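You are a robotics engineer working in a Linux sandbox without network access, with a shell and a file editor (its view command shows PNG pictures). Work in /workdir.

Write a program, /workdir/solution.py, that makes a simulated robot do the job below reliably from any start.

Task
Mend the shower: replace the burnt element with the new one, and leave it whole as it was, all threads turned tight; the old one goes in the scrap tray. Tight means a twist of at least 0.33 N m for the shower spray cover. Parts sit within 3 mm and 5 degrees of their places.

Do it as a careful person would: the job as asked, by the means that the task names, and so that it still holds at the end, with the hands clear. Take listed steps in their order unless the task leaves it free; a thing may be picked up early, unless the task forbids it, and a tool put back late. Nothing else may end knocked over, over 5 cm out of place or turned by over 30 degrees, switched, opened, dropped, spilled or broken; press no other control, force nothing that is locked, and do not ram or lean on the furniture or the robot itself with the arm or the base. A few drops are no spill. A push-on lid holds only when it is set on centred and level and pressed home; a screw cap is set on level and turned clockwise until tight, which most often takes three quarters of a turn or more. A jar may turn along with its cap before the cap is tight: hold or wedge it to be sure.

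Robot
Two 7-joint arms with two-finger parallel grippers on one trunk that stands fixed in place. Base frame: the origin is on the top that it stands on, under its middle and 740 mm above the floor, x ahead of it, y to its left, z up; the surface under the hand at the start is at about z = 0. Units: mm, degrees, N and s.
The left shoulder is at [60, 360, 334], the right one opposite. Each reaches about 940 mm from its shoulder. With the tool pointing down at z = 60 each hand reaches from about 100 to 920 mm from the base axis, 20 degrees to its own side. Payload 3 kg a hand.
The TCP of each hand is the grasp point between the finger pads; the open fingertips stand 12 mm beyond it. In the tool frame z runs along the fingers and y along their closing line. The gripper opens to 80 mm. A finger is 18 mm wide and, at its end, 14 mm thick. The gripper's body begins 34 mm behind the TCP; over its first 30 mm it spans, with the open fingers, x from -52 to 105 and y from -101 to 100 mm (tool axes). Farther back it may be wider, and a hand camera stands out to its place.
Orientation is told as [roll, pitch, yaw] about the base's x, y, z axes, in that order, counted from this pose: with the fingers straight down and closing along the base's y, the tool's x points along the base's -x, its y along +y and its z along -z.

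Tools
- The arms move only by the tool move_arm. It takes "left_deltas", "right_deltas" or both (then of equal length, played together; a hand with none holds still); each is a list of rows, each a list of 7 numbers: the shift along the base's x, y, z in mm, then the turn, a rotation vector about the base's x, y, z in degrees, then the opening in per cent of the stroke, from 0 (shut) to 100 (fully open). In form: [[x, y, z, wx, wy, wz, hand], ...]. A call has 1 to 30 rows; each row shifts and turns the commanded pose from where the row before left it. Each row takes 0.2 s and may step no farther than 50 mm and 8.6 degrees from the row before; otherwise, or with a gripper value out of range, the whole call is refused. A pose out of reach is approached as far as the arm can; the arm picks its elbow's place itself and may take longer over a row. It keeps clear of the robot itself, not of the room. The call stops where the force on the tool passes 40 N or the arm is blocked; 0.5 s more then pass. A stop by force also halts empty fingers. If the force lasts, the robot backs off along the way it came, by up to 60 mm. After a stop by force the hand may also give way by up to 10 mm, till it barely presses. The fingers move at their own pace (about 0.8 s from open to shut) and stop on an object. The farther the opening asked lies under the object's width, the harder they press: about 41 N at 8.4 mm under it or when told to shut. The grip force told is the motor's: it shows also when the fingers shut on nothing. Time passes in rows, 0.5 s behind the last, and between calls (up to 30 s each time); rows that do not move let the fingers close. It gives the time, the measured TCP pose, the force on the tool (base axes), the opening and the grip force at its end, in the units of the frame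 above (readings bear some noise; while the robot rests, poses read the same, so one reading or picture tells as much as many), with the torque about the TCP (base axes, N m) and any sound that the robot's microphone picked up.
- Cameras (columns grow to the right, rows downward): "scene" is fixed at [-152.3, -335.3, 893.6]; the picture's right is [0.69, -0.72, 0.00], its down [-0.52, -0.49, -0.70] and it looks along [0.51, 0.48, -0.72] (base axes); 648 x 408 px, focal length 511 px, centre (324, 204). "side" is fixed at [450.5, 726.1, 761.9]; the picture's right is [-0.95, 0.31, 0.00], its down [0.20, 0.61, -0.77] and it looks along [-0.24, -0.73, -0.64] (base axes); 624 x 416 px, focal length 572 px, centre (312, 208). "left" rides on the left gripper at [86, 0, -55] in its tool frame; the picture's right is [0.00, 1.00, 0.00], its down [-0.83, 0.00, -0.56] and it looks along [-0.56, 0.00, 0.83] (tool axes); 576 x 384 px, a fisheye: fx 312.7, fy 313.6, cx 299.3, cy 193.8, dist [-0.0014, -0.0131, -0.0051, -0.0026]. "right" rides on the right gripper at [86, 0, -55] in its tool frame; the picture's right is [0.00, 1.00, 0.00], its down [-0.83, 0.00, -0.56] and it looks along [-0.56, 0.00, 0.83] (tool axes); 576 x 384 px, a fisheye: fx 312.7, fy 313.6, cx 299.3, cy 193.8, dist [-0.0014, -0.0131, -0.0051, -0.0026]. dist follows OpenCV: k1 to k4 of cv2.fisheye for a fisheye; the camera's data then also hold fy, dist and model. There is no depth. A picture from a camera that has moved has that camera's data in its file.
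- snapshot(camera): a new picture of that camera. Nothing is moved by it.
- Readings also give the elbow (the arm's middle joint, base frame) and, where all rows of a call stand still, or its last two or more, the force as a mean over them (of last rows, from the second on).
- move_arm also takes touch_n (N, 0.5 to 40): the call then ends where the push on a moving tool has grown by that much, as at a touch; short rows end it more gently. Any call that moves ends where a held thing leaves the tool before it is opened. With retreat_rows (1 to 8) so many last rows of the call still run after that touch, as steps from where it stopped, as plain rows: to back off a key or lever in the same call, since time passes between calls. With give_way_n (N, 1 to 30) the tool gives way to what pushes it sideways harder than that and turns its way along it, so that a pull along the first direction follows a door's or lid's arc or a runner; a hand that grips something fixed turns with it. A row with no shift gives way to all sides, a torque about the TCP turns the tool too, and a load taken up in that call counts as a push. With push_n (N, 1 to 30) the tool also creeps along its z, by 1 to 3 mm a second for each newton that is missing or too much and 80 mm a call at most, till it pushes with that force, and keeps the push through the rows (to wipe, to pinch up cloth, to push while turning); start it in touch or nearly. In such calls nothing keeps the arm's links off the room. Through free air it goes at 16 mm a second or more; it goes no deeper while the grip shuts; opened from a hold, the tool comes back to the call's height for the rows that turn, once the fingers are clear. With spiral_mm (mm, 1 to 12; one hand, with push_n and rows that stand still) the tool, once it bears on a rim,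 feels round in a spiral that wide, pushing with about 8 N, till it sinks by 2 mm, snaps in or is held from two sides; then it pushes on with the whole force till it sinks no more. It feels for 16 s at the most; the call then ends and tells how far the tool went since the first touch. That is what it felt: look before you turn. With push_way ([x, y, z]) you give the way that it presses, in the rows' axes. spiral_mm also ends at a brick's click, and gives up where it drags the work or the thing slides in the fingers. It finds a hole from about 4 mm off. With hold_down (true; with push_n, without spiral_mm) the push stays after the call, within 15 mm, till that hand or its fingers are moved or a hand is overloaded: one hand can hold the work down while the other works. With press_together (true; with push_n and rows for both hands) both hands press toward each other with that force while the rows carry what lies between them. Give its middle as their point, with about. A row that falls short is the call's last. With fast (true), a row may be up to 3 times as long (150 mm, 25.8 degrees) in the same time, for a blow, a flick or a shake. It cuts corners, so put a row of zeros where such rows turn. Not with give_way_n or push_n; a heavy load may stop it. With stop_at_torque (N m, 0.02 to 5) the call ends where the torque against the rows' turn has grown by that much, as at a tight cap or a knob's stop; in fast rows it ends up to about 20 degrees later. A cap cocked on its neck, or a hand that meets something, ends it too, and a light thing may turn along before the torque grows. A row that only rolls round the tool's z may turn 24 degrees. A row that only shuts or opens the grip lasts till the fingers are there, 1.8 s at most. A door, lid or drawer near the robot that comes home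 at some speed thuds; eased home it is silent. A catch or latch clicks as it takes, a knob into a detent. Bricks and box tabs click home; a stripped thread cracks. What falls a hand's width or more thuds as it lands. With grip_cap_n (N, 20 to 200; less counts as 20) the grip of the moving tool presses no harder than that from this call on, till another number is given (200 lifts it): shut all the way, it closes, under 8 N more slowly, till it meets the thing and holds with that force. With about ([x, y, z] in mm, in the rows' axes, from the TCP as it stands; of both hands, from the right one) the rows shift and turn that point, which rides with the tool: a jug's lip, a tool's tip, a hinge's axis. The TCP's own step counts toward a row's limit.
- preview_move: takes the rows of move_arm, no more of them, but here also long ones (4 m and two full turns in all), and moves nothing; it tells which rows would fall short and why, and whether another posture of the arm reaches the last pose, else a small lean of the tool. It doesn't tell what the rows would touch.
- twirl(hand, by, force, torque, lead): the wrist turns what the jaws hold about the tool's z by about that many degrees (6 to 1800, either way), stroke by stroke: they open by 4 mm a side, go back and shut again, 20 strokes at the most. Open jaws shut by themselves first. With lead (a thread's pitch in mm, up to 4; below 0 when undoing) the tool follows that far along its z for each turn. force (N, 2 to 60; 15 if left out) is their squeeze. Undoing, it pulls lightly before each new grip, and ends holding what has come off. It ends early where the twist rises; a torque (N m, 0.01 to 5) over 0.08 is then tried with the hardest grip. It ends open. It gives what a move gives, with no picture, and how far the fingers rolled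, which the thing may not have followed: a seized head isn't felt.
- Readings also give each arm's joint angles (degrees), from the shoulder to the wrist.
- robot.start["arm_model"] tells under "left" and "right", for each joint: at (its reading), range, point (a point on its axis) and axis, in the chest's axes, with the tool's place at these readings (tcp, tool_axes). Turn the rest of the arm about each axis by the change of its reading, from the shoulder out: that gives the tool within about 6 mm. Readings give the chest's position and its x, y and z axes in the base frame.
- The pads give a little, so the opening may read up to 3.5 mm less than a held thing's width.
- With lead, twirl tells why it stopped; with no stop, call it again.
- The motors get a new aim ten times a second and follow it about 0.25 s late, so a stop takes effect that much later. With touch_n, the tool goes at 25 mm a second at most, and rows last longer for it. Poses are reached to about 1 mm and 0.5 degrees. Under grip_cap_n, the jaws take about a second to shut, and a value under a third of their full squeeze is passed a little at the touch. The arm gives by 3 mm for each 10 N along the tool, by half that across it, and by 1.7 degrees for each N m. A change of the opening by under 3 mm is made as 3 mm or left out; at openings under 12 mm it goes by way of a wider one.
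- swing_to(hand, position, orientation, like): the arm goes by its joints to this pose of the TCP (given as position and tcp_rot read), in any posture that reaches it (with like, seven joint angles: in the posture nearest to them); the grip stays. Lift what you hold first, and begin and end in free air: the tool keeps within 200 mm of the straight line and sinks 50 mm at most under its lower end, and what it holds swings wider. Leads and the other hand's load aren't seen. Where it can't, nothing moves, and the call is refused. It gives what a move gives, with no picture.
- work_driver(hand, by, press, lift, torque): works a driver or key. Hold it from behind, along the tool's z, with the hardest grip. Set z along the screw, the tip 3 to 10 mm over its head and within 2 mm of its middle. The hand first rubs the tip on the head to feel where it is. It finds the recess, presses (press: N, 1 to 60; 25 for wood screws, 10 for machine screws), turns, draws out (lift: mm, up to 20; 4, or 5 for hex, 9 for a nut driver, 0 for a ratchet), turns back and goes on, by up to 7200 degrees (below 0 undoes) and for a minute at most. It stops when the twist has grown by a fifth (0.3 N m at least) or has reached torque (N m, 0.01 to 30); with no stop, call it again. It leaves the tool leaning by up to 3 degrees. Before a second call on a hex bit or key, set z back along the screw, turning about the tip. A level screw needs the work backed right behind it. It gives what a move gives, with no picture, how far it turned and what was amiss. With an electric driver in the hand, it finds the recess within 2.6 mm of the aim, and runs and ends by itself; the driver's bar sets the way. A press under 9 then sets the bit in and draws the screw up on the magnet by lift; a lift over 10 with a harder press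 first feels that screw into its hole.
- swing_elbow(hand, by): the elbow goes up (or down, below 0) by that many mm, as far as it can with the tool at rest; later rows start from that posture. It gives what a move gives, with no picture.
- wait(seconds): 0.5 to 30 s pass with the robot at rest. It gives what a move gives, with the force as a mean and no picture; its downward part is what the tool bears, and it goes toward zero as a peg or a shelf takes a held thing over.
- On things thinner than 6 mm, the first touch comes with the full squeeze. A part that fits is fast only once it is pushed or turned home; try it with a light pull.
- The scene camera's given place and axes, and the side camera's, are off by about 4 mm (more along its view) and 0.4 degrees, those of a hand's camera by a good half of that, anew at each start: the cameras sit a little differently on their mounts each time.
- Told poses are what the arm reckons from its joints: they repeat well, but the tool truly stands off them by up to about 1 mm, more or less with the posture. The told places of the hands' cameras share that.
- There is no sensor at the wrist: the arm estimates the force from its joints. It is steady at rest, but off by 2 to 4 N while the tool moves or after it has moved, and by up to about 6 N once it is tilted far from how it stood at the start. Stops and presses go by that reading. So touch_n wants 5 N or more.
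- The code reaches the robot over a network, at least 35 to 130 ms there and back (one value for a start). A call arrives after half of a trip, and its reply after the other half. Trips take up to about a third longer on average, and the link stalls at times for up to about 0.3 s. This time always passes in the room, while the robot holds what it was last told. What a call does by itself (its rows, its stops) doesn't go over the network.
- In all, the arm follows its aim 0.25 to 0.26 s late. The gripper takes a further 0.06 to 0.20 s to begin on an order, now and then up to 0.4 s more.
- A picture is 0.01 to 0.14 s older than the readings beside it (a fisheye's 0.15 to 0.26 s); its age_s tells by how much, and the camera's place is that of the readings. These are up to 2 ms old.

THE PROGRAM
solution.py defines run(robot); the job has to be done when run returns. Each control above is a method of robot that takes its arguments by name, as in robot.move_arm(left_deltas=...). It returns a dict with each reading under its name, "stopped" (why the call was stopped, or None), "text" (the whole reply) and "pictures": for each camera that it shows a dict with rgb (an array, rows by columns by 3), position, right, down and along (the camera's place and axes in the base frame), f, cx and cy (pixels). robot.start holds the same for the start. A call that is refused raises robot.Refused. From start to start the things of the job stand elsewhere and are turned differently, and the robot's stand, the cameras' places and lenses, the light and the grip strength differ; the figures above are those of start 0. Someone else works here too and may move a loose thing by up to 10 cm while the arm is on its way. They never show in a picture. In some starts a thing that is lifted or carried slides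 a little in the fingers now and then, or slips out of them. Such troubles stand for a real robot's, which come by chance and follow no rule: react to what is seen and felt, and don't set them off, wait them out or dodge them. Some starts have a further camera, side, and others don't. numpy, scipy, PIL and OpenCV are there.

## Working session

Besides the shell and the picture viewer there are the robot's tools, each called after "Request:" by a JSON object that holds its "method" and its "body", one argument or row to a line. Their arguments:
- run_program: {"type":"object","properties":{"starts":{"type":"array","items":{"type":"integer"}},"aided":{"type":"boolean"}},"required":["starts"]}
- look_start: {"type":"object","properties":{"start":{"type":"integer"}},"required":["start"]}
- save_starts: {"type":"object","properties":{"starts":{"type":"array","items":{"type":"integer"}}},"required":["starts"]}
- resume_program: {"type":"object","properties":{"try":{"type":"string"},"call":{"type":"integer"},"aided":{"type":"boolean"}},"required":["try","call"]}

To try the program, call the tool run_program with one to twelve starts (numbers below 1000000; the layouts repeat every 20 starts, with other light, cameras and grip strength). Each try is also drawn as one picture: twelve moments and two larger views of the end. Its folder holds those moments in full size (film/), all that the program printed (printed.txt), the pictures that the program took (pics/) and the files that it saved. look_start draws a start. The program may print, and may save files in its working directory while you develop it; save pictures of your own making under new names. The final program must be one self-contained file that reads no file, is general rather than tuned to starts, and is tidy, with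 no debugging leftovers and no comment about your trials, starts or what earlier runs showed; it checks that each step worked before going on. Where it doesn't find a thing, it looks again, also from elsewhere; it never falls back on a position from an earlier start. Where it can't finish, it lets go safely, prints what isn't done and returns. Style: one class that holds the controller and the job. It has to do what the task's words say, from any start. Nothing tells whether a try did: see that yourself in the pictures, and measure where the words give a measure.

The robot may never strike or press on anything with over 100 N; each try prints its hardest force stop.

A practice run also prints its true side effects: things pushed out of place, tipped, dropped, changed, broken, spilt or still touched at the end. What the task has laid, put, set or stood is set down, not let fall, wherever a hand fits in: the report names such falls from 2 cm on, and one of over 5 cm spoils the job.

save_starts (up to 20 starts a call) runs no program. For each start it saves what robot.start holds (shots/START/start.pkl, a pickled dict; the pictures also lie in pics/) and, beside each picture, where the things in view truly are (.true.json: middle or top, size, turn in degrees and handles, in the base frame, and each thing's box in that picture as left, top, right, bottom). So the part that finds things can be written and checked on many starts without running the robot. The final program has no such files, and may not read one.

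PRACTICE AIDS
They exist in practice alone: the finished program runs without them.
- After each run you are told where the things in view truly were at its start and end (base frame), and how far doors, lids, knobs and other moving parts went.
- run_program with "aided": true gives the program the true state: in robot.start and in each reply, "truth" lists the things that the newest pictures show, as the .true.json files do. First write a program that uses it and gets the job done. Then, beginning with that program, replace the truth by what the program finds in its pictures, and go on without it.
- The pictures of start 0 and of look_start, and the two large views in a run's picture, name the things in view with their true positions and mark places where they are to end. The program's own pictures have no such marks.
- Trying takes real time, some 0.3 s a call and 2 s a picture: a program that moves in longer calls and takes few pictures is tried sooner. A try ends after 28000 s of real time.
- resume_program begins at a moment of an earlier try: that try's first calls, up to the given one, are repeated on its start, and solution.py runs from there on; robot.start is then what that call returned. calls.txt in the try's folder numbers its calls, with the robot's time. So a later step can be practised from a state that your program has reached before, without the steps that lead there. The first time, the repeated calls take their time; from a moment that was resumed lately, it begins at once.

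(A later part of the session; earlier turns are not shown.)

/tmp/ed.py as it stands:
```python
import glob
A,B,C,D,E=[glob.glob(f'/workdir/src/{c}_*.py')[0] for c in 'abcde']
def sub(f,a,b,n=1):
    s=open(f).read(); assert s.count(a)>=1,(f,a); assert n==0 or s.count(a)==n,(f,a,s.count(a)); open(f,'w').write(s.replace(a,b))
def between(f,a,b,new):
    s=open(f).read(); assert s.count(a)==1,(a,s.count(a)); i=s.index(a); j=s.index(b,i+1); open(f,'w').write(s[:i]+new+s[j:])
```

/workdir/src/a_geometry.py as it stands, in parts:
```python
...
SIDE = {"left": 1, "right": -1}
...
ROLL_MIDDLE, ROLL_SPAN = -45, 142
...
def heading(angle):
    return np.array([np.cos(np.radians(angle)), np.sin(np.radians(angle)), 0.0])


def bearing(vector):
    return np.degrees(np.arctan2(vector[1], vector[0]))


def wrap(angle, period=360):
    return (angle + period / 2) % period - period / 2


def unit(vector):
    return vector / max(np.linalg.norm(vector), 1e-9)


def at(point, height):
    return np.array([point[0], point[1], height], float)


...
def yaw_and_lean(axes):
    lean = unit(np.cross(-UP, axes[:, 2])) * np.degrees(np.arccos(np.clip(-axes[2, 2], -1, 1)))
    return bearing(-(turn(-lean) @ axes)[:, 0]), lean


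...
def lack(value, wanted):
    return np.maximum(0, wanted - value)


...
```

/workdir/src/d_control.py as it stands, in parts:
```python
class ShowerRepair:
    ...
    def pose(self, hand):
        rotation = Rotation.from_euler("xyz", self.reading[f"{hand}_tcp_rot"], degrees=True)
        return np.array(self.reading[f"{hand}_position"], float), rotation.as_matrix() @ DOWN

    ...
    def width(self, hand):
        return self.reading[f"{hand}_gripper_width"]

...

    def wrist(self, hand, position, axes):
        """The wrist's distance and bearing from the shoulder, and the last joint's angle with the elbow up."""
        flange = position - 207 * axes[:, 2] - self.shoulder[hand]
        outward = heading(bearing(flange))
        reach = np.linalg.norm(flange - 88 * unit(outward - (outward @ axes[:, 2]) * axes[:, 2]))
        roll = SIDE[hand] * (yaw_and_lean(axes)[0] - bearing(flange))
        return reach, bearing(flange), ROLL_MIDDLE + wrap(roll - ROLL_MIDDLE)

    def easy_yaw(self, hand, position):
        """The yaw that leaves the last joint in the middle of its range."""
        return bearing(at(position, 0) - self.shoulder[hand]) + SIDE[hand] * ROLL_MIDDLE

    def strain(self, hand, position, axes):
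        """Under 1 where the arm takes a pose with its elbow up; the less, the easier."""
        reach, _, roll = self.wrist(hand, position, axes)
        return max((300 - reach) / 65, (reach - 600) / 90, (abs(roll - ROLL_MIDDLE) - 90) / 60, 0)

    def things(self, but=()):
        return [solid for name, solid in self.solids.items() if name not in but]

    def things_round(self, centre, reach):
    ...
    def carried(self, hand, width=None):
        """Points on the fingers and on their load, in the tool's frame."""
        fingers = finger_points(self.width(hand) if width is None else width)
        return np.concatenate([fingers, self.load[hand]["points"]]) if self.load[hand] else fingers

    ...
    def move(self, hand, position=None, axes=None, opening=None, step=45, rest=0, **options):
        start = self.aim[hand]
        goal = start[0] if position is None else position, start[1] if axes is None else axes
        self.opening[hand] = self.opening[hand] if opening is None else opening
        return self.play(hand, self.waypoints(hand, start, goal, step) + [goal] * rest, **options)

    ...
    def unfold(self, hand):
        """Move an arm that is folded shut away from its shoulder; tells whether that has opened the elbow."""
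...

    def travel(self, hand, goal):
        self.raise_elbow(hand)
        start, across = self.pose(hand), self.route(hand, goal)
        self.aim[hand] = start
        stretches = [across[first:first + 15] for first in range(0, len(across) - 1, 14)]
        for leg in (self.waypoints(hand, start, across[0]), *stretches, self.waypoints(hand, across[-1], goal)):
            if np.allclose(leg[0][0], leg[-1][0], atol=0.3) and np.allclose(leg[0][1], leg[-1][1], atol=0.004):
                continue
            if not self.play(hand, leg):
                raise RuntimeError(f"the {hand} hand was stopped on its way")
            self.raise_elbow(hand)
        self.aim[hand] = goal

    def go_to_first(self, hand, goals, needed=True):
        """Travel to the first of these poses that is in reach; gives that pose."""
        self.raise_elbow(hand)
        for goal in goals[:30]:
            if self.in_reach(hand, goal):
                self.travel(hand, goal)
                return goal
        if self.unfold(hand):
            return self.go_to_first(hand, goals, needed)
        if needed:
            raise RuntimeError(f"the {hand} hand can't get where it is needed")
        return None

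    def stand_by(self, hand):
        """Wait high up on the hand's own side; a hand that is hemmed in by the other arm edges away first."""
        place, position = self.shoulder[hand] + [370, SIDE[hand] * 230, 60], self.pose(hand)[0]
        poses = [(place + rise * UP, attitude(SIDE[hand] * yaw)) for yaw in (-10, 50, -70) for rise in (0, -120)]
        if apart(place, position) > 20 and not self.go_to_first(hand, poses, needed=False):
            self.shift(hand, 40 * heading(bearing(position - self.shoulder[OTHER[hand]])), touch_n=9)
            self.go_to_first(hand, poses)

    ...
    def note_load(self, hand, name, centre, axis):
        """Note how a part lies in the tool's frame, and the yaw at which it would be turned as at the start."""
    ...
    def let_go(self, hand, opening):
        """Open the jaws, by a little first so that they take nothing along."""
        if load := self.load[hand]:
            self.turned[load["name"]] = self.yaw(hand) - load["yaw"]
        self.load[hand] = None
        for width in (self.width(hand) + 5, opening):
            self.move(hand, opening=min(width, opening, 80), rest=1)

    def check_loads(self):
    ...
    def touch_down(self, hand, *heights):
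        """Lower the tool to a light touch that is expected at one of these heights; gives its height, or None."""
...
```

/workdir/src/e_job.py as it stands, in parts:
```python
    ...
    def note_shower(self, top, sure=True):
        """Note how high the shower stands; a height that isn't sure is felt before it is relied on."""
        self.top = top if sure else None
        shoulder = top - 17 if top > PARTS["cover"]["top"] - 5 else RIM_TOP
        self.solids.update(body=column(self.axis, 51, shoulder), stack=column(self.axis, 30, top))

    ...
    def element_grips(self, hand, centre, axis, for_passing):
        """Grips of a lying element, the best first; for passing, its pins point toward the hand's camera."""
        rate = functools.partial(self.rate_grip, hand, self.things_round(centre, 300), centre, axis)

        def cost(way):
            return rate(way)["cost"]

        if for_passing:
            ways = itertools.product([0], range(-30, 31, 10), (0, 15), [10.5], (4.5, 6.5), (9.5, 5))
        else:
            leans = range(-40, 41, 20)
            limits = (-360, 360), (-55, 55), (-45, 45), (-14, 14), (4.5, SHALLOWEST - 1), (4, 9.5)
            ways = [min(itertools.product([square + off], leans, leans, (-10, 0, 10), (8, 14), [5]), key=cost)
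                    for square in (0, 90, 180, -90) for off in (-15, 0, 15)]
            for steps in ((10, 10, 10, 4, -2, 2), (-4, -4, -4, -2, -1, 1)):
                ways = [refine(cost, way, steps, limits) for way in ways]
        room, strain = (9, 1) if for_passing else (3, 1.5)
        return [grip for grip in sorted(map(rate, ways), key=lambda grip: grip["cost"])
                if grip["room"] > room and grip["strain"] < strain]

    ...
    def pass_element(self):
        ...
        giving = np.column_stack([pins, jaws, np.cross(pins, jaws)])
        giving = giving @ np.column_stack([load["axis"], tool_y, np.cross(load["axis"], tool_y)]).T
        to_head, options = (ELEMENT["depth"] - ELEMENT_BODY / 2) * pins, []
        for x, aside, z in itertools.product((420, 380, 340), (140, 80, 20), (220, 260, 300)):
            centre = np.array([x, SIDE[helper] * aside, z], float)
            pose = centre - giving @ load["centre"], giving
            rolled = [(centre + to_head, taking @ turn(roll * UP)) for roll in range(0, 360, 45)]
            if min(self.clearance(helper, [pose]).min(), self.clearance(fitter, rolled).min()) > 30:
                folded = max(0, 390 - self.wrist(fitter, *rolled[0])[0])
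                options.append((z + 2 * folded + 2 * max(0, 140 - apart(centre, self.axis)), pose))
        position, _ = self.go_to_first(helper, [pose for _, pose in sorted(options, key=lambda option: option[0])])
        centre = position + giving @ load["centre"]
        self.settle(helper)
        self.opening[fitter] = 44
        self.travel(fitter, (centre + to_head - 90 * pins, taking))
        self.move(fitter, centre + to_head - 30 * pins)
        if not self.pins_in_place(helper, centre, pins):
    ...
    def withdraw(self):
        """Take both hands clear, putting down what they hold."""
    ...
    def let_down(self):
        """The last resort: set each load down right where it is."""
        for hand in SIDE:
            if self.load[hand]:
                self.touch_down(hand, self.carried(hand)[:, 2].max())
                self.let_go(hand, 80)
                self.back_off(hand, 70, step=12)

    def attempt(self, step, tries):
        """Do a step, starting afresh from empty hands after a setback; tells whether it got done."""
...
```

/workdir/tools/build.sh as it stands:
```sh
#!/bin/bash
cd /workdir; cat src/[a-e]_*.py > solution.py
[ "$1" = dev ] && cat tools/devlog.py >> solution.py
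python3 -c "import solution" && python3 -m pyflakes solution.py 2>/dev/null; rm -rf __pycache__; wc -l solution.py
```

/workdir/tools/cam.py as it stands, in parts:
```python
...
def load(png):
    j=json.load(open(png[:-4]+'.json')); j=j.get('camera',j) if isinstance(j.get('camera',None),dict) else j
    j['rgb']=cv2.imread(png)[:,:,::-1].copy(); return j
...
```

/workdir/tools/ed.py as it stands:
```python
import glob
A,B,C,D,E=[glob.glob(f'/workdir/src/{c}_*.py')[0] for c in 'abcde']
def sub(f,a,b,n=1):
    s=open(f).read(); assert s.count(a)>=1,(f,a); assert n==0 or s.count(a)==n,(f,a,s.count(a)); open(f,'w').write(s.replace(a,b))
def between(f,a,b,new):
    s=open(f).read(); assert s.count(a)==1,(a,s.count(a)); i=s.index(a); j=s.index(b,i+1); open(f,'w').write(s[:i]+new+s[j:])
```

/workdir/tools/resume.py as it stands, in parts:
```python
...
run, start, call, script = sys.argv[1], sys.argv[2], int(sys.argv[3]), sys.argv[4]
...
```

View /workdir/v/show.png

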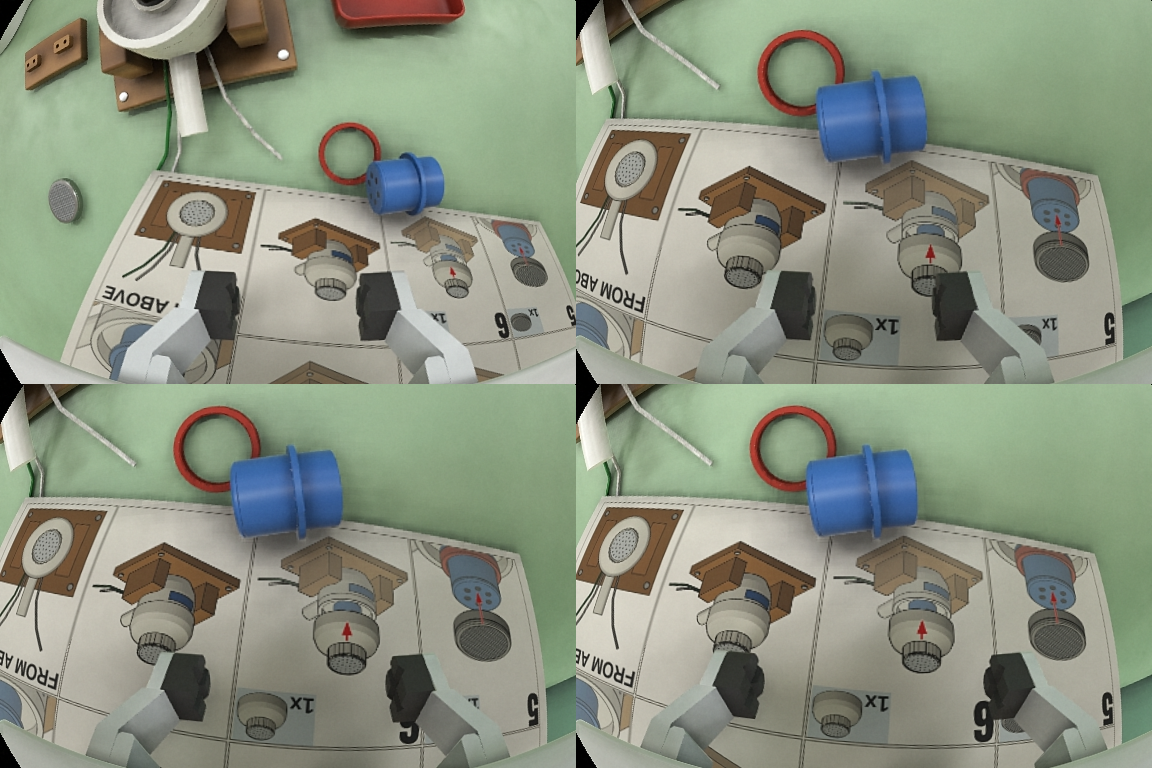

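```bash
cd /workdir; cat tools/t_grip2.py; (timeout 500 python3 tools/t_grip2.py 2 4 5 7 10 12 14 15 17 18 2>&1 | cut -c1-200) > /tmp/grip_before.txt; cat /tmp/grip_before.txt
```

```text
exec(open('/workdir/tools/t_grip.py').read())
PINS[17]=(181,29)
def scene2(l):
    j,c,a=scene(l); ax=j.axis
    def piece(o,t,h,top,slope=None): return block(ax+o,t,h,top,slope=slope)
    j.solids.update({"wires": piece((55, -4), 0, (27, 28), 34),"left wire": piece((102, 32), 205, (25, 2.5), 25, 0.52),"right wires": piece((101, -33), 160, (25, 6), 25, 0.52)})
    return j,c,a
def fmt(g): 
    y,l=yaw_and_lean(g['pose'][1]); return f"cost {g['cost']:.1f} room {g['room']:.1f} {'END' if g['endways'] else 'side'} at {g['pose'][0].round(1)} d{g['depth']:.1f} op{g['opening']:.0f} yaw {y:.0f} lean {l[:2].round()} str {g['strain']:.2f}"
if __name__=='__main__':
  for l in map(int,sys.argv[1:]):
    j,c,a=scene2(l); t0=time.time(); g=j.element_grips(j.helper,c,a,True)
    print(l,j.helper,'pass',fmt(g[0]) if g else None)
    if not g:
        for h in SIDE:
            t0=time.time(); g=j.element_grips(h,c,a,False); print('    ',h,len(g),fmt(g[0]) if g else None,f'{time.time()-t0:.1f}s')
2 left pass None
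     left 12 cost 16.8 room 7.0 side at [ 210.8 -106.9   20.3] d9.0 op42 yaw -57 lean [22.  0.] str 0.00 14.9s
     right 12 cost 24.1 room 8.0 END at [205.1 -96.   19.3] d8.0 op58 yaw 57 lean [ 17. -17.] str 1.38 18.6s
4 right pass None
     left 10 cost 2.1 room 10.0 side at [ 298.4 -155.3   19.2] d7.4 op46 yaw -89 lean [10.  6.] str 0.00 14.5s
     right 10 cost 1.4 room 10.0 side at [ 298.3 -151.8   19.2] d7.3 op43 yaw 97 lean [-1.  9.] str 0.39 15.4s
5 right pass None
     left 6 cost 15.7 room 7.0 END at [276.   10.9  18.8] d8.0 op66 yaw -90 lean [-11.   0.] str 0.00 13.2s
     right 6 cost 21.6 room 7.0 END at [276.   10.9  18.8] d8.0 op66 yaw -90 lean [-11.   0.] str 1.21 12.3s
7 left pass None
     left 6 cost 20.7 room 7.0 END at [245.  110.9  18.9] d8.0 op66 yaw -90 lean [-11.   0.] str 1.11 15.5s
     right 6 cost 20.5 room 7.0 END at [245.  111.   18.9] d8.0 op66 yaw -90 lean [-11.   0.] str 1.08 14.5s
10 left pass None
     left 12 cost 7.2 room 8.0 side at [ 243.7 -142.1   19.7] d8.0 op37 yaw -58 lean [-3. 14.] str 0.00 17.0s
     right 12 cost 8.7 room 8.0 side at [ 243.4 -141.1   19.7] d8.0 op35 yaw 121 lean [-9. 13.] str 0.44 18.7s
12 left pass None
     left 12 cost -0.5 room 12.2 side at [  57.3 -149.1   16.5] d4.5 op44 yaw 118 lean [ 0. -0.] str 0.28 16.8s
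     right 2 cost 20.8 room 7.0 END at [  57.  -143.9   18.4] d8.0 op68 yaw 27 lean [-14.  35.] str 0.96 15.7s
14 right pass None
     left 6 cost 6.7 room 7.0 side at [126.7 -47.3  19.8] d8.0 op41 yaw 137 lean [  9. -10.] str 0.03 13.1s
     right 8 cost 10.5 room 7.0 side at [125.1 -45.8  19.8] d8.0 op32 yaw 137 lean [  8. -11.] str 0.97 13.5s
15 right pass None
     left 12 cost 3.2 room 10.0 side at [165.5 -86.1  17.8] d6.6 op43 yaw -127 lean [ 22. -19.] str 0.00 12.6s
     right 12 cost 5.0 room 10.0 side at [163.4 -87.7  16.6] d4.6 op44 yaw 42 lean [-3. -3.] str 0.97 15.3s
17 right pass None
     left 6 cost 15.4 room 8.1 side at [ 362.9 -147.8   23.5] d9.4 op35 yaw -165 lean [-26.  20.] str 0.00 12.3s
     right 6 cost 15.8 room 8.0 side at [ 362.7 -147.9   23.3] d9.2 op34 yaw -164 lean [-26.  19.] str 0.36 12.1s
18 left pass None
     left 8 cost 12.8 room 10.0 END at [263.7 -58.7  18. ] d8.0 op68 yaw -85 lean [29.  3.] str 0.00 12.7s
     right 8 cost 11.9 room 10.0 END at [264.1 -58.5  18.4] d8.0 op68 yaw 96 lean [21.  4.] str 0.50 12.8s
```

```bash
cd /workdir; sed -n 75,175p src/a_geometry.py; cat src/c_finders.py | sed -n 40,135p
```

```text
def at(point, height):
    return np.array([point[0], point[1], height], float)


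def apart(a, b):
    """Distance in plan."""
    return float(np.hypot(a[0] - b[0], a[1] - b[1]))


def attitude(yaw, lean=(0, 0, 0)):
    """Axes of a tool that points down, is turned by yaw and then leant by a rotation vector."""
    return turn(lean) @ turn(yaw * UP) @ DOWN


def yaw_and_lean(axes):
    lean = unit(np.cross(-UP, axes[:, 2])) * np.degrees(np.arccos(np.clip(-axes[2, 2], -1, 1)))
    return bearing(-(turn(-lean) @ axes)[:, 0]), lean


def circle(centre, axis, radius, count=32):
    first = unit(np.cross(axis, UP if abs(axis[2]) < 0.9 else heading(0)))
    angles = np.linspace(0, 2 * np.pi, count, endpoint=False)[:, None]
    return centre + radius * (np.cos(angles) * first + np.sin(angles) * np.cross(axis, first))


def plan_grid(centre, half, step):
    """Points in plan, indexed by x and then y."""
    lines = [c + np.arange(-h, h + step / 2, step) for c, h in zip(centre[:2], half)]
    return np.stack(np.meshgrid(*lines, indexing="ij"), -1)


def raised(points, height):
    return np.concatenate([points[..., :2], np.full(points.shape[:-1] + (1,), float(height))], -1)


def ramp(value, low, high):
    return np.clip((value - low) / (high - low), 0, 1)


def lack(value, wanted):
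    return np.maximum(0, wanted - value)


def refine(cost, start, steps, limits=None):
    """A least cost close to start, sought in steps of about these sizes."""
    options = dict(initial_simplex=np.vstack([start, start + np.diag(steps)]), xatol=0.2, fatol=2e-3, maxfev=200)
    return minimize(cost, start, method="Nelder-Mead", bounds=limits, options=options).x


# Obstacles: upright prisms with rounded corners, which may be hollow or have a front that leans back

def block(centre, yaw, half, top, rounding=0.0, slope=None, wall=np.inf):
    return dict(centre=np.array(centre[:2], float), yaw=yaw, half=np.array(half, float), top=top,
                rounding=rounding, slope=slope, wall=wall)


def column(centre, radius, top):
    return block(centre, 0, (radius, radius), top, radius)


def distance_to(solid, points):
    """Signed distance of points from a prism."""
    cosine, sine, _ = heading(solid["yaw"])
    local = (points[..., :2] - solid["centre"]) @ np.array([[cosine, -sine], [sine, cosine]])
    beyond = np.abs(local) - solid["half"] + solid["rounding"]
    side = np.linalg.norm(np.maximum(beyond, 0), axis=-1) + np.minimum(beyond.max(-1), 0) - solid["rounding"]
    side = np.maximum(side, -side - solid["wall"])
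    over = points[..., 2] - solid["top"]
    gap = np.hypot(np.maximum(side, 0), np.maximum(over, 0)) + np.minimum(np.maximum(side, over), 0)
    if solid["slope"]:
        face = points[..., 2] - solid["slope"] * (local[..., 0] + solid["half"][0])
        gap = np.maximum(gap, face / np.hypot(1, solid["slope"]))
    return gap


def covers(solid, place, margin=0):
    """Whether a place lies within a prism's outline in plan, by this margin."""
    return distance_to(dict(solid, wall=np.inf, top=np.inf, slope=None), place) < -margin


def gaps(solids, points, poses):
    """For each pose, the least distance of these tool points from the solids."""
    positions, axes = (np.array(part) for part in zip(*poses))
    placed = positions[:, None] + points @ axes.transpose(0, 2, 1)
    return np.min([np.full(len(poses), np.inf), *(distance_to(solid, placed).min(1) for solid in solids)], 0)


def box_points(xs, ys, zs, step):
    lines = [np.linspace(a, b, int(np.ceil((b - a) / step)) + 1) for a, b in (xs, ys, zs)]
    return np.array(list(itertools.product(*lines)))


FINGER_POINTS = np.concatenate([
    box_points((-9, 9), (0, 13), (-5, 12), 9), box_points((-10, 10), (12, 26), (-30, -20), 14)])
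BODY_POINTS = np.concatenate([
    box_points((-17, 17), (-100, 100), (-34, -34), 17), box_points((-21, 21), (-101, 101), (-105, -60), 42),
    box_points((-52, -52), (-16, 16), (-79, -44), 18), box_points((-25, 25), (-95, 95), (-155, -125), 50),
    *[[(x, -14, z), (x, 14, z)] for x, z in ((97, -48), (109, -68), (73, -60), (86, -81), (50, -78))],
    *[circle(z * UP, UP, 52, 10) for z in (-140, -180, -220, -265)]])


    score = ring_mean(stuff, 4, 0, min(half)) * ramp(around, 0, 0.3)
    if score.max() < 0.5:
        return None
    grid = plan_grid(grid[peak(score)], (size + 44, size + 44), 2)
    stuff = in_all(views, name, raised(grid, height))
    score, centre, yaw = fit_box(stuff, 1 - stuff, grid, half, np.arange(-90, 90, 3), 7)
    return (centre, yaw) if score > 0.4 else None


def find_leaflet(views):
    """The leaflet's stand, from the straight edge that it makes with the table."""
    grid = plan_grid((400, 0), (450, 750), 6)
    table = in_any(views, "table", raised(grid, 0))
    paper = np.minimum(1 - table, in_any(views, "pale", raised(grid, 0)))
    score, centre, yaw = fit_box(paper, table, grid, (97, 210), np.arange(-60, 60, 2), 18, front_only=True)
    return block(centre, yaw, (100, 230), 270, slope=2.0) if score > 0.2 else None


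def loose_things(views, name, radius, height, count=3):
    """Places where a thing of about this radius and material may lie, the likeliest first."""
    grid = raised(plan_grid(*WORK_AREA, 3), height)
    stuff = in_all(views, name, grid)
    ground = np.max([in_any(views, kind, grid) for kind in ("table", "wood", "red")], 0)
    around = ring_mean(ground, 3, 1.3 * radius + 12, 1.3 * radius + 30)
    score = ring_mean(stuff, 3, 0, radius) * around ** 2
    return [place for place, strength in blobs(score, grid, count, 2 * radius) if strength > 0.1]


def find_standing(view, part, near, least=0.28):
    """Where in plan a round part stands on the table close to near, or None if it shows less contrast than this."""
    rings = np.concatenate([circle(height * UP, UP, radius) for height, radius in part["rings"]])
    tries = plan_grid(near, (12, 12), 6).reshape(-1, 2)
    start = max(tries, key=lambda place: outline_contrast(view, part["look"], rings + at(place, 0), 6)[0])
    fit, contrast = fit_outline([view], part["look"], lambda place: [rings + at(place, 0)], start, (3, 3))
    return fit if contrast > least else None


def wears_seal(view, place):
    """Whether the red seal shows on the flange of a chamber that stands at this place."""
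    return sample(view, "red", circle(at(place, 32), UP, 25)).mean() > 0.25


def slanted(yaw, slant):
    return heading(yaw) * np.cos(np.radians(slant)) + UP * np.sin(np.radians(slant))


def find_lying(views, name, near, solids, reach=20):
    """An element that lies close to near or leans there on one of the solids, or None.

    Gives the middle of its body, the way its pins point and how plainly they show.
    """
    grid = plan_grid(near, (reach + 32, reach + 32), 1.5)
    stuff = in_all(views[:1], name, raised(grid, near[2]))
    score, centre, yaw = fit_box(stuff, 1 - stuff, grid, (ELEMENT_BODY / 2, 10), np.arange(0, 180, 7.5), 6)
    if score < 0.35:
        return None

    def ceramic_ends(fit):
        axis = slanted(*fit[3:])
        return [cylinder(fit[:3] + out * axis, axis, ELEMENT_RADIUS, length) for out, length in ELEMENT_ENDS]

    def unlikely(fit):
        points = element_points(fit[:3], slanted(*fit[3:]))
        hovering = abs(points[:, 2].min() - near[2] + ELEMENT_RADIUS)
        sunk = max([0] + [-2 - distance_to(solid, points).min() for solid in solids])
        return 0.0015 * abs(fit[4]) + 0.03 * hovering + 0.02 * sunk

    def pins(fit):
        """How much more brass there is just beyond the base than farther out."""
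        axis = slanted(*fit[3:])
        close, far = (cylinder(fit[:3] + out * axis, axis, PIN_SPACING / 2, 2) for out in (24, 32))
        return np.mean([np.sort(sample(view, "brass", close))[-8:].mean() - sample(view, "brass", far).mean()
                        for view in views])

    starts = [[*centre, near[2] + abs(slant) / 3, yaw + way, slant]
              for way in (0, 180) for slant in (0, -20, 20, -38, 38)]
    fits = [fit_outline(views, name, ceramic_ends, start, (3, 3, 2, 8, 8), unlikely, (3, 1.5)) for start in starts]
    fit, contrast = max(fits, key=lambda found: found[1] - unlikely(found[0]) + 0.25 * ramp(pins(found[0]), 0.1, 0.4))
    return (fit[:3], slanted(*fit[3:]), pins(fit)) if contrast > 0.22 else None


def find_pins(view, centre, axes):
    """An element's pins, as find_pair gives them; glare may take the yellow out of them."""
    return find_pair(view, view["brass"], centre, axes, 10) or find_pair(view, view["warm"], centre, axes, 10)
```

```bash
cd /workdir; python3 - <<'EOF'
exec(open('/workdir/tools/ed.py').read())
between(D, '    def wrist(self, hand, position, axes):', '    def easy_yaw', '''    def wrist(self, hand, position, axes):
        """The wrist's place and bearing from the shoulder, and the last joint's angle with the elbow up."""
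        flange = position - 207 * axes[:, 2] - self.shoulder[hand]
        outward = heading(bearing(flange))
        place = flange - 88 * unit(outward - (outward @ axes[:, 2]) * axes[:, 2])
        roll = SIDE[hand] * (yaw_and_lean(axes)[0] - bearing(flange))
        return place, bearing(flange), ROLL_MIDDLE + wrap(roll - ROLL_MIDDLE)

''')
between(D, '    def strain(self, hand, position, axes):', '    def things(self', '''    def strain(self, hand, position, axes):
        """Under 1 where the arm takes a pose with its elbow up and can rise from it; the less, the easier."""
        place, _, roll = self.wrist(hand, position, axes)
        reach, risen = np.linalg.norm(place), np.linalg.norm(at(place, max(0, place[2])))
        folded = max((300 - reach) / 65, (252 - risen) / 20)
        return max(folded, (reach - 600) / 90, (abs(roll - ROLL_MIDDLE) - 90) / 60, 0)

''')
sub(E, "folded = max(0, 390 - self.wrist(fitter, *rolled[0])[0])", "folded = lack(np.linalg.norm(self.wrist(fitter, *rolled[0])[0]), 390)")
sub(E, """                self.touch_down(hand, self.carried(hand)[:, 2].max())
                self.let_go(hand, 80)""", """                self.touch_down(hand, self.carried(hand)[:, 2].max())
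                self.let_go(hand, self.width(hand) + 12)""")
EOF
grep -n "self.wrist(" src/*.py | cut -c1-150; tools/build.sh; (timeout 560 python3 tools/t_grip2.py 2 4 5 7 10 12 14 15 17 18 2>&1 | cut -c1-200) > /tmp/grip_after.txt; diff <(sed 's/ [0-9.]*s$//' /tmp/grip_before.txt) <(sed 's/ [0-9.]*s$//' /tmp/grip_after.txt)
```

```text
src/d_control.py:81:        place, _, roll = self.wrist(hand, position, axes)
src/d_control.py:113:            (_, way, roll), (_, goal_way, goal_roll) = self.wrist(hand, *start), self.wrist(hand, *goal)
src/d_control.py:211:        aside = heading(self.wrist(hand, *self.pose(hand))[1] + 90)
src/d_control.py:220:            outward = self.wrist(hand, position, axes)[1]
src/e_job.py:566:                folded = lack(np.linalg.norm(self.wrist(fitter, *rolled[0])[0]), 390)
1599 solution.py
3c3
<      right 12 cost 24.1 room 8.0 END at [205.1 -96.   19.3] d8.0 op58 yaw 57 lean [ 17. -17.] str 1.38
---
>      right 2 cost 36.1 room 7.0 END at [201.6 -95.8  22.8] d11.2 op69 yaw 48 lean [ -8. -12.] str 1.49
6c6
<      right 10 cost 1.4 room 10.0 side at [ 298.3 -151.8   19.2] d7.3 op43 yaw 97 lean [-1.  9.] str 0.39
---
>      right 10 cost 1.4 room 10.0 side at [ 298.2 -152.    18.9] d7.0 op44 yaw 96 lean [-1.  8.] str 0.42
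11c11
<      left 6 cost 20.7 room 7.0 END at [245.  110.9  18.9] d8.0 op66 yaw -90 lean [-11.   0.] str 1.11
---
>      left 0 None
15c15
<      right 12 cost 8.7 room 8.0 side at [ 243.4 -141.1   19.7] d8.0 op35 yaw 121 lean [-9. 13.] str 0.44
---
>      right 12 cost 8.4 room 8.4 side at [ 243.8 -141.7   19.7] d8.0 op36 yaw 121 lean [-7. 14.] str 0.48
18c18
<      right 2 cost 20.8 room 7.0 END at [  57.  -143.9   18.4] d8.0 op68 yaw 27 lean [-14.  35.] str 0.96
---
>      right 4 cost 28.7 room 6.2 END at [  62.1 -140.5   18.1] d8.0 op68 yaw 29 lean [-16.  37.] str 1.28
21c21
<      right 8 cost 10.5 room 7.0 side at [125.1 -45.8  19.8] d8.0 op32 yaw 137 lean [  8. -11.] str 0.97
---
>      right 6 cost 31.2 room 5.4 END at [127.4 -48.7  20.7] d8.9 op68 yaw 35 lean [-10.  -5.] str 0.29
24c24
<      right 12 cost 5.0 room 10.0 side at [163.4 -87.7  16.6] d4.6 op44 yaw 42 lean [-3. -3.] str 0.97
---
>      right 12 cost 6.0 room 8.4 side at [165.4 -84.9  18.9] d7.0 op44 yaw 41 lean [-9.  0.] str 0.64
30c30
<      right 8 cost 11.9 room 10.0 END at [264.1 -58.5  18.4] d8.0 op68 yaw 96 lean [21.  4.] str 0.50
---
>      right 12 cost 12.3 room 7.6 END at [264.  -57.7  18.8] d8.0 op68 yaw 96 lean [14.  3.] str 0.38
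```

```bash
cd /workdir; python3 - <<'EOF'
exec(open('/workdir/tools/ed.py').read())
sub(E, "room, strain = (9, 1) if for_passing else (3, 1.5)", "room, strain = (9, 1) if for_passing else (3, 2.6)")
sub(D, '''    def travel(self, hand, goal):''', '''    def unwind(self, hand):
        """Swing an arm whose wrist has flipped over back to its waiting place; tells whether it had flipped."""
        forearm, wrist = self.reading[f"{hand}_joint angles"][4:6]
        if flipped := abs(forearm) > 90 and wrist < 0:
            self.reading = self.robot.swing_to(hand=hand, position=self.waiting_place(hand).tolist(),
                                               orientation=[0, 0, 0], like=self.robot.start[f"{hand}_joint angles"])
            self.aim[hand] = self.pose(hand)
            self.check_loads()
        return flipped

    def travel(self, hand, goal):''')
sub(D, "        if self.unfold(hand):\n", "        if self.unfold(hand) or self.unwind(hand):\n")
sub(D, '''    def stand_by(self, hand):''', '''    def waiting_place(self, hand):
        return self.shoulder[hand] + [370, SIDE[hand] * 230, 60]

    def stand_by(self, hand):''')
sub(D, "place, position = self.shoulder[hand] + [370, SIDE[hand] * 230, 60], self.pose(hand)[0]", "place, position = self.waiting_place(hand), self.pose(hand)[0]")
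EOF
cat tools/resume.py; grep -n "move_arm\|swing" runs/044_start174/calls.txt | sed -n 1,3p | cut -c1-160; grep -n " 35[0-4]\.[0-9]" runs/044_start174/calls.txt | cut -c1-120 | head -8; python3 - <<'EOF'
import pickle
s=pickle.load(open('/workdir/shots/0/start.pkl','rb')); print(type(s['left_joint angles']), s['left_joint angles'])
EOF
```

```text
"""resume.py run start call script.py: builds a solution.py that restores the job's state and runs script's body(job)."""
import sys, pickle, glob, re, subprocess, numpy as np
run, start, call, script = sys.argv[1], sys.argv[2], int(sys.argv[3]), sys.argv[4]
d = sorted(glob.glob(f'/workdir/runs/*{run}_start{start}'))[-1]
st = pickle.load(open(d + '/states.pkl', 'rb')); log = open(d + '/log.txt').read()
near = st[max(n for n in st if n <= call)]
last = {s['hand']: s for n, s in sorted(st.items())}
fitter = re.search(r'over_shower\(.*\n(?:.*\n)*?\s*#\d+ move_ (\w)', log).group(1)
datum = float(re.search(r'touch_down -> ([\d.]+)', log).group(1)) - 166
s0 = pickle.load(open(f'/workdir/shots/{int(start) % 20}/start.pkl', 'rb'))
state = dict(solids={a: {b: (float(c) if isinstance(c, np.floating) else c) for b, c in v.items()} for a, v in near['solids'].items()}, mount={h: last[h]['mount'] for h in last}, tint={h: last[h]['tint'] for h in last},
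             fitter={'l': 'left', 'r': 'right'}[fitter], datum=datum, arm={h: dict(point=np.array(s0['arm_model'][h]['point']).tolist()) for h in last}, chest=list(map(float, s0['chest position'])))
subprocess.run(['/workdir/tools/build.sh', 'dev'])
open('/workdir/solution.py', 'a').write(f'''
inf = np.inf
_STATE = {state!r}
{open(script).read()}
def run(robot):
    import pickle
    robot.start.setdefault('arm_model', _STATE['arm']); robot.start.setdefault('chest position', _STATE['chest'])
    p = _Proxy(robot); job = p.job = ShowerRepair(p)
    job.solids.update({{a: {{b: np.array(c) if isinstance(c, list) else c for b, c in x.items()}} for a, x in _STATE['solids'].items()}})
    job.mount = {{h: np.array(m) for h, m in _STATE['mount'].items()}}; job.tint = _STATE['tint']; job.datum = _STATE['datum']
    job.fitter = _STATE['fitter']; job.helper = OTHER[job.fitter]; job.axis = job.solids['stack']['centre']; job.top = job.solids['stack']['top']
    job.places = {{a: s['centre'] for a, s in job.solids.items() if a in PARTS or a == 'tray'}}
    job.opening = {{h: min(80, job.width(h)) for h in SIDE}}
    def overview():
        for hand in SIDE:
            axes = attitude(0, (0, 28, 0)); job.stand_by(OTHER[hand]); job.opening[hand] = 0
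            job.travel(hand, (np.array([220, SIDE[hand] * 175, 440]) - axes @ CAMERA, axes)); job.overview.append(job.look(hand))
        job.solids.update(find_cradle(job.overview, job.axis))
    job.take_overview = overview
    try: body(job)
    except Exception:
        _LOG.append(_tb.format_exc()); print('FAILED', _tb.format_exc().splitlines()[-1], 'call', p.n)
    finally:
        print('t', job.reading['t'], 'calls', p.n)
        open('log.txt', 'w').write('\\n'.join(_LOG) + '\\n'); pickle.dump(p.states, open('states.pkl', 'wb'))
''')
print(state['fitter'], datum, list(state['solids']))
1:1 2.2 s move_arm
2:2 5.3 s move_arm
3:3 6.1 s move_arm
224:224 351.5 s move_arm
225:225 352.6 s move_arm
226:226 353.8 s move_arm
<class 'list'> [4.0, 2.8, 4.0, 109.7, -0.2, 67.5, 8.1]
```

```bash
cd /workdir; cat > exp/unwind.py <<'EOF'
def body(job):
    job.note_shower(97); job.opening['right'] = 0
    job.note_load('right', 'new element', np.array([0, 0, 8.]), np.array([1., 0, 0]))
    job.move('left')
    job.robot.start['right_joint angles'] = [7.9, 8.2, 5.4, 92.6, -0.8, 79.2, 13.4]
    job.stand_by('right')
    print(job.reading['right_joint angles'], job.pose('right')[0])
    job.take_overview()
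    job.withdraw()
    print(job.attempt(job.plug_in_element, 4))
    job.withdraw()
EOF
python3 tools/resume.py 044 174 224 exp/unwind.py
```

```text
1690 solution.py
left 0.6999999999999886 ['left', 'right', 'trunk', 'body', 'stack', 'leaflet', 'plate', 'cheeks', 'pipe', 'wires', 'left wire', 'right wires', 'tray', 'rest', 'studs', 'new element', 'cover', 'strainer', 'chamber', 'burnt element']
```

Request:
{"method": "resume_program", "body": {
  "try": "044_start174",
  "call": 224
}}

```text
start 174: the program ran to its end; ended at 353 s after 8 calls; force stops 0; side effects: pe element is still touched; picture: runs/045_start174/film.png
truly, at the start (base frame, mm): new element middle [128.0, -46.0, 12.0], turned 136.0 degrees; shower spray cover middle [225.0, -50.0, 121.0], turned -90.0 degrees; scrap top [210.0, 135.0, 4.0], turned -90.0 degrees; electric shower leaflet middle [507.0, 57.0, 133.0], turned -108.0 degrees
truly, at the end (base frame, mm): red shower seal middle [440.0, 339.0, 28.0], turned -25.0 degrees; shower strainer middle [381.0, 540.0, 6.0], turned 7.0 degrees; new element middle [310.0, -96.0, 174.0], turned -3.0 degrees; blue heating chamber middle [440.0, 339.0, 28.0], turned -25.0 degrees; shower spray cover middle [501.0, 480.0, 34.0], turned -92.0 degrees; burnt element middle [216.0, 132.0, 16.0], turned 106.0 degrees; scrap top [210.0, 135.0, 4.0], turned -90.0 degrees; electric shower leaflet middle [507.0, 57.0, 133.0], turned -108.0 degrees; scrap tray middle [210.0, 135.0, 15.0], turned -90.0 degrees
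FAILED Refused: it found no way there; nothing moved call 8
t 352.2 calls 8
```

```bash
cd /workdir; cat > exp/unwind2.py <<'EOF'
def body(job):
    job.note_shower(97); job.opening['right'] = 0
    job.move('left')
    home = [7.9, 8.2, 5.4, 92.6, -0.8, 79.2, 13.4]
    p = job.pose('right')[0]; print(p, job.reading['right_joint angles'])
    for place in (at(p, 330), at(p, 450), np.array([430, -250, 400.]), job.waiting_place('right')):
        for yaw in (job.yaw('right'), job.easy_yaw('right', place), 0):
            try:
                job.reading = job.robot.swing_to(hand='right', position=place.tolist(), orientation=[0, 0, float(yaw)], like=home)
                print('OK', place, round(yaw), job.reading['right_joint angles'], job.reading['text'][:200]); return
            except job.robot.Refused as e:
                print('refused', place, round(yaw), e)
EOF
python3 tools/resume.py 044 174 224 exp/unwind2.py >/dev/null
```

```text
(no output)
```

Request:
{"method": "resume_program", "body": {
  "try": "044_start174",
  "call": 224
}}

```text
start 174: the program ran to its end; ended at 353 s after 13 calls; force stops 0; side effects: pe element is still touched; picture: runs/046_start174/film.png
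truly, at the start (base frame, mm): new element middle [128.0, -46.0, 12.0], turned 136.0 degrees; shower spray cover middle [225.0, -50.0, 121.0], turned -90.0 degrees; scrap top [210.0, 135.0, 4.0], turned -90.0 degrees; electric shower leaflet middle [507.0, 57.0, 133.0], turned -108.0 degrees
truly, at the end (base frame, mm): red shower seal middle [440.0, 339.0, 28.0], turned -25.0 degrees; shower strainer middle [381.0, 540.0, 6.0], turned 7.0 degrees; new element middle [310.0, -96.0, 174.0], turned -3.0 degrees; blue heating chamber middle [440.0, 339.0, 28.0], turned -25.0 degrees; shower spray cover middle [501.0, 480.0, 34.0], turned -92.0 degrees; burnt element middle [216.0, 132.0, 16.0], turned 106.0 degrees; scrap top [210.0, 135.0, 4.0], turned -90.0 degrees; electric shower leaflet middle [507.0, 57.0, 133.0], turned -108.0 degrees; scrap tray middle [210.0, 135.0, 15.0], turned -90.0 degrees
[307.  -94.6 181.3] [-73.3, -10.9, 115.8, 135.4, -163.9, -32.7, 99.3]
refused [307.  -94.6 330. ] 111 it found no way there; nothing moved
refused [307.  -94.6 330. ] 92 it found no way there; nothing moved
refused [307.  -94.6 330. ] 0 it found no way there; nothing moved
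refused [307.  -94.6 450. ] 111 it found no way there; nothing moved
refused [307.  -94.6 450. ] 92 it found no way there; nothing moved
refused [307.  -94.6 450. ] 0 it found no way there; nothing moved
refused [ 430. -250.  400.] 111 it found no way there; nothing moved
refused [ 430. -250.  400.] 62 it found no way there; nothing moved
refused [ 430. -250.  400.] 0 it found no way there; nothing moved
refused [ 430.1 -590.   394.1] 111 it found no way there; nothing moved
refused [ 430.1 -590.   394.1] 13 it found no way there; nothing moved
refused [ 430.1 -590.   394.1] 0 it found no way there; nothing moved
t 352.2 calls 13
```

```bash
cd /workdir; python3 - <<'EOF'
exec(open('/workdir/tools/ed.py').read())
between(D, '    def unwind(self, hand):', '    def travel(self', '')
sub(D, "        if self.unfold(hand) or self.unwind(hand):\n", "        if self.unfold(hand):\n")
sub(D, '''    def waiting_place(self, hand):
        return self.shoulder[hand] + [370, SIDE[hand] * 230, 60]

''', '')
sub(D, "place, position = self.waiting_place(hand), self.pose(hand)[0]", "place, position = self.shoulder[hand] + [370, SIDE[hand] * 230, 60], self.pose(hand)[0]")
EOF
tools/build.sh; rm -rf src_before_seal; cp -r src src_before_seal; sed -n 175,215p src/a_geometry.py; cat src/b_vision.py | sed -n 1,215p
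```

```text
1599 solution.py

def finger_points(width):
    """Points on both fingers, in the tool's frame."""
    finger = FINGER_POINTS + [0, width / 2, 0]
    return np.concatenate([finger, finger * [1, -1, 1]])


def footprint(part):
    """The radius that a part takes up in plan."""
    return max(28, part["rings"][0][1]) if "rings" in part else 27


def element_points(centre, axis):
    """Points on an element whose body has this middle and whose pins point along axis."""
    tips = circle(centre + (ELEMENT_BODY / 2 + PIN_LENGTH) * axis, axis, PIN_SPACING / 2)
    return np.concatenate([cylinder(centre, axis, ELEMENT_RADIUS, ELEMENT_BODY), tips])[::2]


def cylinder(centre, axis, radius, length):
    return np.concatenate([circle(centre + end * length / 2 * axis, axis, radius) for end in (-1, 1)])


# Pictures

def distortion(angle, view):
    return angle * np.polyval([*view["dist"][::-1], 1], angle ** 2)


def project(view, points):
    """Column and row of points in a fisheye picture."""
    local = (points - view["origin"]) @ view["axes"].T
    radial = np.hypot(local[..., 0], local[..., 1]) + 1e-9
    angle = np.minimum(np.arctan2(radial, local[..., 2]), 1.35)
    return view["centre"] + view["focal"] * local[..., :2] * (distortion(angle, view) / radial)[..., None]


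def rays(view, pixels):
    flat = (pixels - view["centre"]) / view["focal"]
    radial = np.linalg.norm(flat, axis=-1) + 1e-9
    angle = radial
    for _ in range(6):
        angle = angle + radial - distortion(angle, view)
    return np.concatenate([flat * (np.sin(angle) / radial)[..., None], np.cos(angle)[..., None]], -1) @ view["axes"]


def pick(image, pixels):
    return ndimage.map_coordinates(image, [pixels[..., 1], pixels[..., 0]], order=1)


def sample(view, name, points):
    return pick(view[name], project(view, points))


def tints(rgb):
    """Log brightness, and the logs of red and of blue over green."""
    logs = np.log(cv2.GaussianBlur(np.asarray(rgb, np.float32), (0, 0), 0.8) + 4)
    return logs.mean(-1), logs[..., 0] - logs[..., 1], logs[..., 2] - logs[..., 1]


def materials(rgb, table_tint):
    """How much each pixel looks like each material, judged against the table's own tint."""
    light, red, blue = tints(rgb)
    red, blue = red - table_tint[0], blue - table_tint[1]
    grey = ramp(blue + 0.25 * np.minimum(red, 0.2), 0.06, 0.17) * ramp(red, 0.62, 0.5) * ramp(blue - red, 0.36, 0.26)
    shade = np.median(light) - light
    dark = ramp(shade, 0.7, 1) * ramp(red, 0.68, 0.55) * ramp(blue, -0.2, -0.08) * ramp(blue - red, 0.6, 0.3)
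    return dict(light=light, pale=grey * ramp(shade, 1.35, 1.05), dark=dark,
                table=(1 - grey) * ramp(red, 0.3, 0.2) * ramp(np.abs(blue), 0.2, 0.12),
                wood=ramp(red, 0.2, 0.3) * ramp(red, 0.72, 0.6) * ramp(blue, 0.06, 0),
                red=ramp(red, 0.55, 0.75), blue=ramp(blue - red, 0.3, 0.6),
                brass=ramp(-blue, 0.1, 0.8), warm=ramp(red - blue / 2, 0, 0.7))


def all_rays(view, step):
    rows, columns = view["light"].shape
    lines = [np.arange(step / 2 - 0.5, count, step) for count in (columns, rows)]
    return rays(view, np.stack(np.meshgrid(*lines), -1))


def full_size(view, mask):
    return cv2.resize(mask.astype(np.float32), view["light"].shape[::-1], interpolation=cv2.INTER_LINEAR)


def past_the_hand(view, position, axes, width):
    """The pixels that the camera's own hand doesn't fill."""
    way, eye = all_rays(view, 2) @ axes, (view["origin"] - position) @ axes
    hidden = way[..., 2] < -0.36 * way[..., 0]
    for x in np.linspace(-10, 10, 9):
        reach = (x - eye[0]) / np.minimum(way[..., 0], -1e-6)
        y, z = np.abs(eye[1] + reach * way[..., 1]) - width / 2, eye[2] + reach * way[..., 2]
        hidden |= (z < 14) & (y > -2) & (y < 17 + 14 * ramp(z, 0, -20))
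    return full_size(view, ~hidden)


def without(view, solids, floor=0):
    """The view with what these solids hide of the level at floor marked as unseen."""
    way = all_rays(view, 4)
    length = (view["origin"][2] - floor) / np.maximum(-way[..., 2], 1e-6)
    gone, free = np.zeros_like(length), length < 1500
    while (going := free & (gone < length)).any():
        points = view["origin"] + gone[going, None] * way[going]
        gap = np.min([distance_to(solid, points) for solid in solids], 0)
        free[going] = gap > 2
        gone[going] += np.maximum(gap, 6)
    return dict(view, seen=view["seen"] * full_size(view, free))


def in_any(views, name, points):
    return np.max([sample(view, name, points) * sample(view, "seen", points) for view in views], 0)


def in_all(views, name, points):
    """The least share of a material among the views that show each point; 0 where none does."""
    seen = np.array([sample(view, "seen", points) > 0.5 for view in views])
    return np.where(seen, [sample(view, name, points) for view in views], 1).min(0) * seen.any(0)


def filtered(image, kernel):
    return cv2.filter2D(image.astype(np.float32), -1, (kernel / kernel.sum()).astype(np.float32),
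                        borderType=cv2.BORDER_CONSTANT)


def ring_mean(image, step, inner, outer):
    radius = np.linalg.norm(plan_grid((0, 0), [step * np.ceil(outer / step)] * 2, step), axis=-1)
    return filtered(image, (radius >= inner) & (radius <= outer))


def peak(image):
    return np.unravel_index(np.argmax(image), image.shape)


def fit_box(inside, outside, grid, half, yaws, band, front_only=False):
    """Score, centre and yaw of the rectangle that has the one map just inside it and the other just outside."""
    step = grid[1, 0, 0] - grid[0, 0, 0]
    cells = plan_grid((0, 0), [step * np.ceil((np.hypot(*half) + band) / step)] * 2, step)
    best = (-1, None, None)
    for yaw in yaws:
        local = cells @ turn(yaw * UP)[:2, :2]
        edge = (np.abs(local) - half).max(-1)
        used = (np.abs(edge) < band) & ((local[..., 0] < 40 - half[0]) | (not front_only))
        score = filtered(inside, used & (edge < 0)) * filtered(outside, used & (edge >= 0))
        best = max(best, (float(score.max()), grid[peak(score)], yaw), key=lambda found: found[0])
    return best


def blobs(image, grid, count, spacing):
    """Places and strengths of the strongest peaks of a map on a regular grid."""
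    step = np.linalg.norm(grid[1, 0] - grid[0, 0])
    top = (image == ndimage.maximum_filter(image, 2 * int(spacing / step) + 1)) & (image > 0)
    top[[0, -1]] = top[:, [0, -1]] = False
    found = []
    for i, j in sorted(np.argwhere(top).tolist(), key=lambda cell: -image[tuple(cell)])[:count]:
        place = grid[i, j].copy()
        for a, b in (((i - 1, j), (i + 1, j)), ((i, j - 1), (i, j + 1))):
            bend = max(2 * image[i, j] - image[a] - image[b], 1e-9)
            place += (grid[b] - grid[i, j]) * (image[b] - image[a]) / (2 * bend)
        found.append((place, float(image[i, j])))
    return found


def dark_spots(view, centre, reach, size, count):
    """The darkest spots of about this radius on the level plane round centre."""
    step = size / 3
    grid = raised(plan_grid(centre, (reach, reach), step), centre[2])
    light = sample(view, "light", grid)
    depth = ndimage.gaussian_filter(light, 5) - ndimage.gaussian_filter(light, 2)
    return blobs(depth * (ndimage.minimum_filter(sample(view, "seen", grid), 9) > 0.9), grid, count, 2 * size)


def spray_holes(view, near, reach=30):
    """The middle of the cover's three rings of holes, in space, or None."""
    spots = np.array([place for place, _ in dark_spots(view, near, reach + 24, 1.1, 90)]).reshape(-1, 3)[:, :2]
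    if len(spots) < 20:
        return None

    def misses(fit, points):
        radius = np.linalg.norm(points - fit[..., None, :2], axis=-1) / fit[..., 2:]
        return radius - HOLE_RINGS[np.abs(radius[..., None] - HOLE_RINGS).argmin(-1)]

    middles = plan_grid(near, (reach, reach), 0.7).reshape(-1, 2)
    tries = np.concatenate([raised(middles, scale) for scale in (0.92, 0.96, 1, 1.04, 1.08)])
    fit = tries[np.argmax(np.exp(-2 * misses(tries, spots) ** 2).sum(-1))]
    for limit in (1.2, 0.6):
        holes = spots[np.abs(misses(fit, spots)) < limit]
        if len(holes) < 24:
            return None
        fit = least_squares(misses, fit, args=(holes,), loss="soft_l1", f_scale=0.15).x
    if np.median(np.abs(misses(fit, holes))) > 0.17:
        return None
    return view["origin"] + (at(fit, near[2]) - view["origin"]) / fit[2]


def outline_contrast(view, name, points, band):
    """Along the outline of the points' convex hull: how much more of a material lies inside than outside."""
    pixels = project(view, points)
    hull = pixels[cv2.convexHull(pixels.astype(np.float32), returnPoints=False)[:, 0]]
    edges = np.roll(hull, -1, 0) - hull
    lengths = np.linalg.norm(edges, axis=1) + 1e-9
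    pieces = np.ceil(lengths / 2).astype(int)
    edge = np.repeat(np.arange(len(hull)), pieces)
    share = (np.arange(len(edge)) - (np.cumsum(pieces) - pieces)[edge] + 0.5) / pieces[edge]
    line = hull[edge] + share[:, None] * edges[edge]
    scale = view["focal"][0] / np.linalg.norm(points.mean(0) - view["origin"])
    outward = (edges[:, ::-1] * [1, -1] / lengths[:, None])[edge] * max(band * scale, 1.5)
    probes = line + np.array([-1, -0.4, 0.4, 1])[:, None, None] * outward
    weights = (lengths / pieces)[edge] * pick(view["seen"], probes).min(0) / lengths.sum()
    return weights @ (np.array([0.5, 0.5, -0.5, -0.5]) @ pick(view[name], probes)), weights.sum()


def fit_outline(views, name, shape, start, steps, cost=lambda fit: 0, bands=(4, 1.5)):
    """Fit the convex bodies shape(fit) to a material's outline; gives the fit and its contrast."""
    def contrast(fit, band):
        found = np.array([outline_contrast(view, name, body, band) for body in shape(fit) for view in views])
        return found[:, 0].mean() / max(found[:, 1].mean(), 0.4)

    fit = np.array(start, float)
    for band in bands:
        fit = refine(lambda tried: cost(tried) - contrast(tried, band), fit, np.array(steps) * band / 4)
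    return fit, contrast(fit, bands[-1])


def corrected(view, error):
    """The view with its camera shifted and turned, in its own axes, by the error of its mount."""
    return dict(view, origin=view["origin"] + error[:3] @ view["axes"], axes=turn(error[3:]) @ view["axes"])


def fit_mount(sightings, height):
    """The mount's error and the place of a mark at a known height, from (view, place seen) pairs."""
    def misses(fit):
        mark, out = at(fit[6:], height), [fit[:3] / 3, fit[3:6] / 0.25]
        for view, seen in sightings:
            true, told = corrected(view, fit[:6]), view["axes"] @ (seen - view["origin"])
            miss = true["axes"] @ (mark - true["origin"]) - told
            along = (miss @ unit(told)) * unit(told)
            out.append((miss - along) / 0.2 + along / (0.4 * (np.linalg.norm(told) / 140) ** 2))
```

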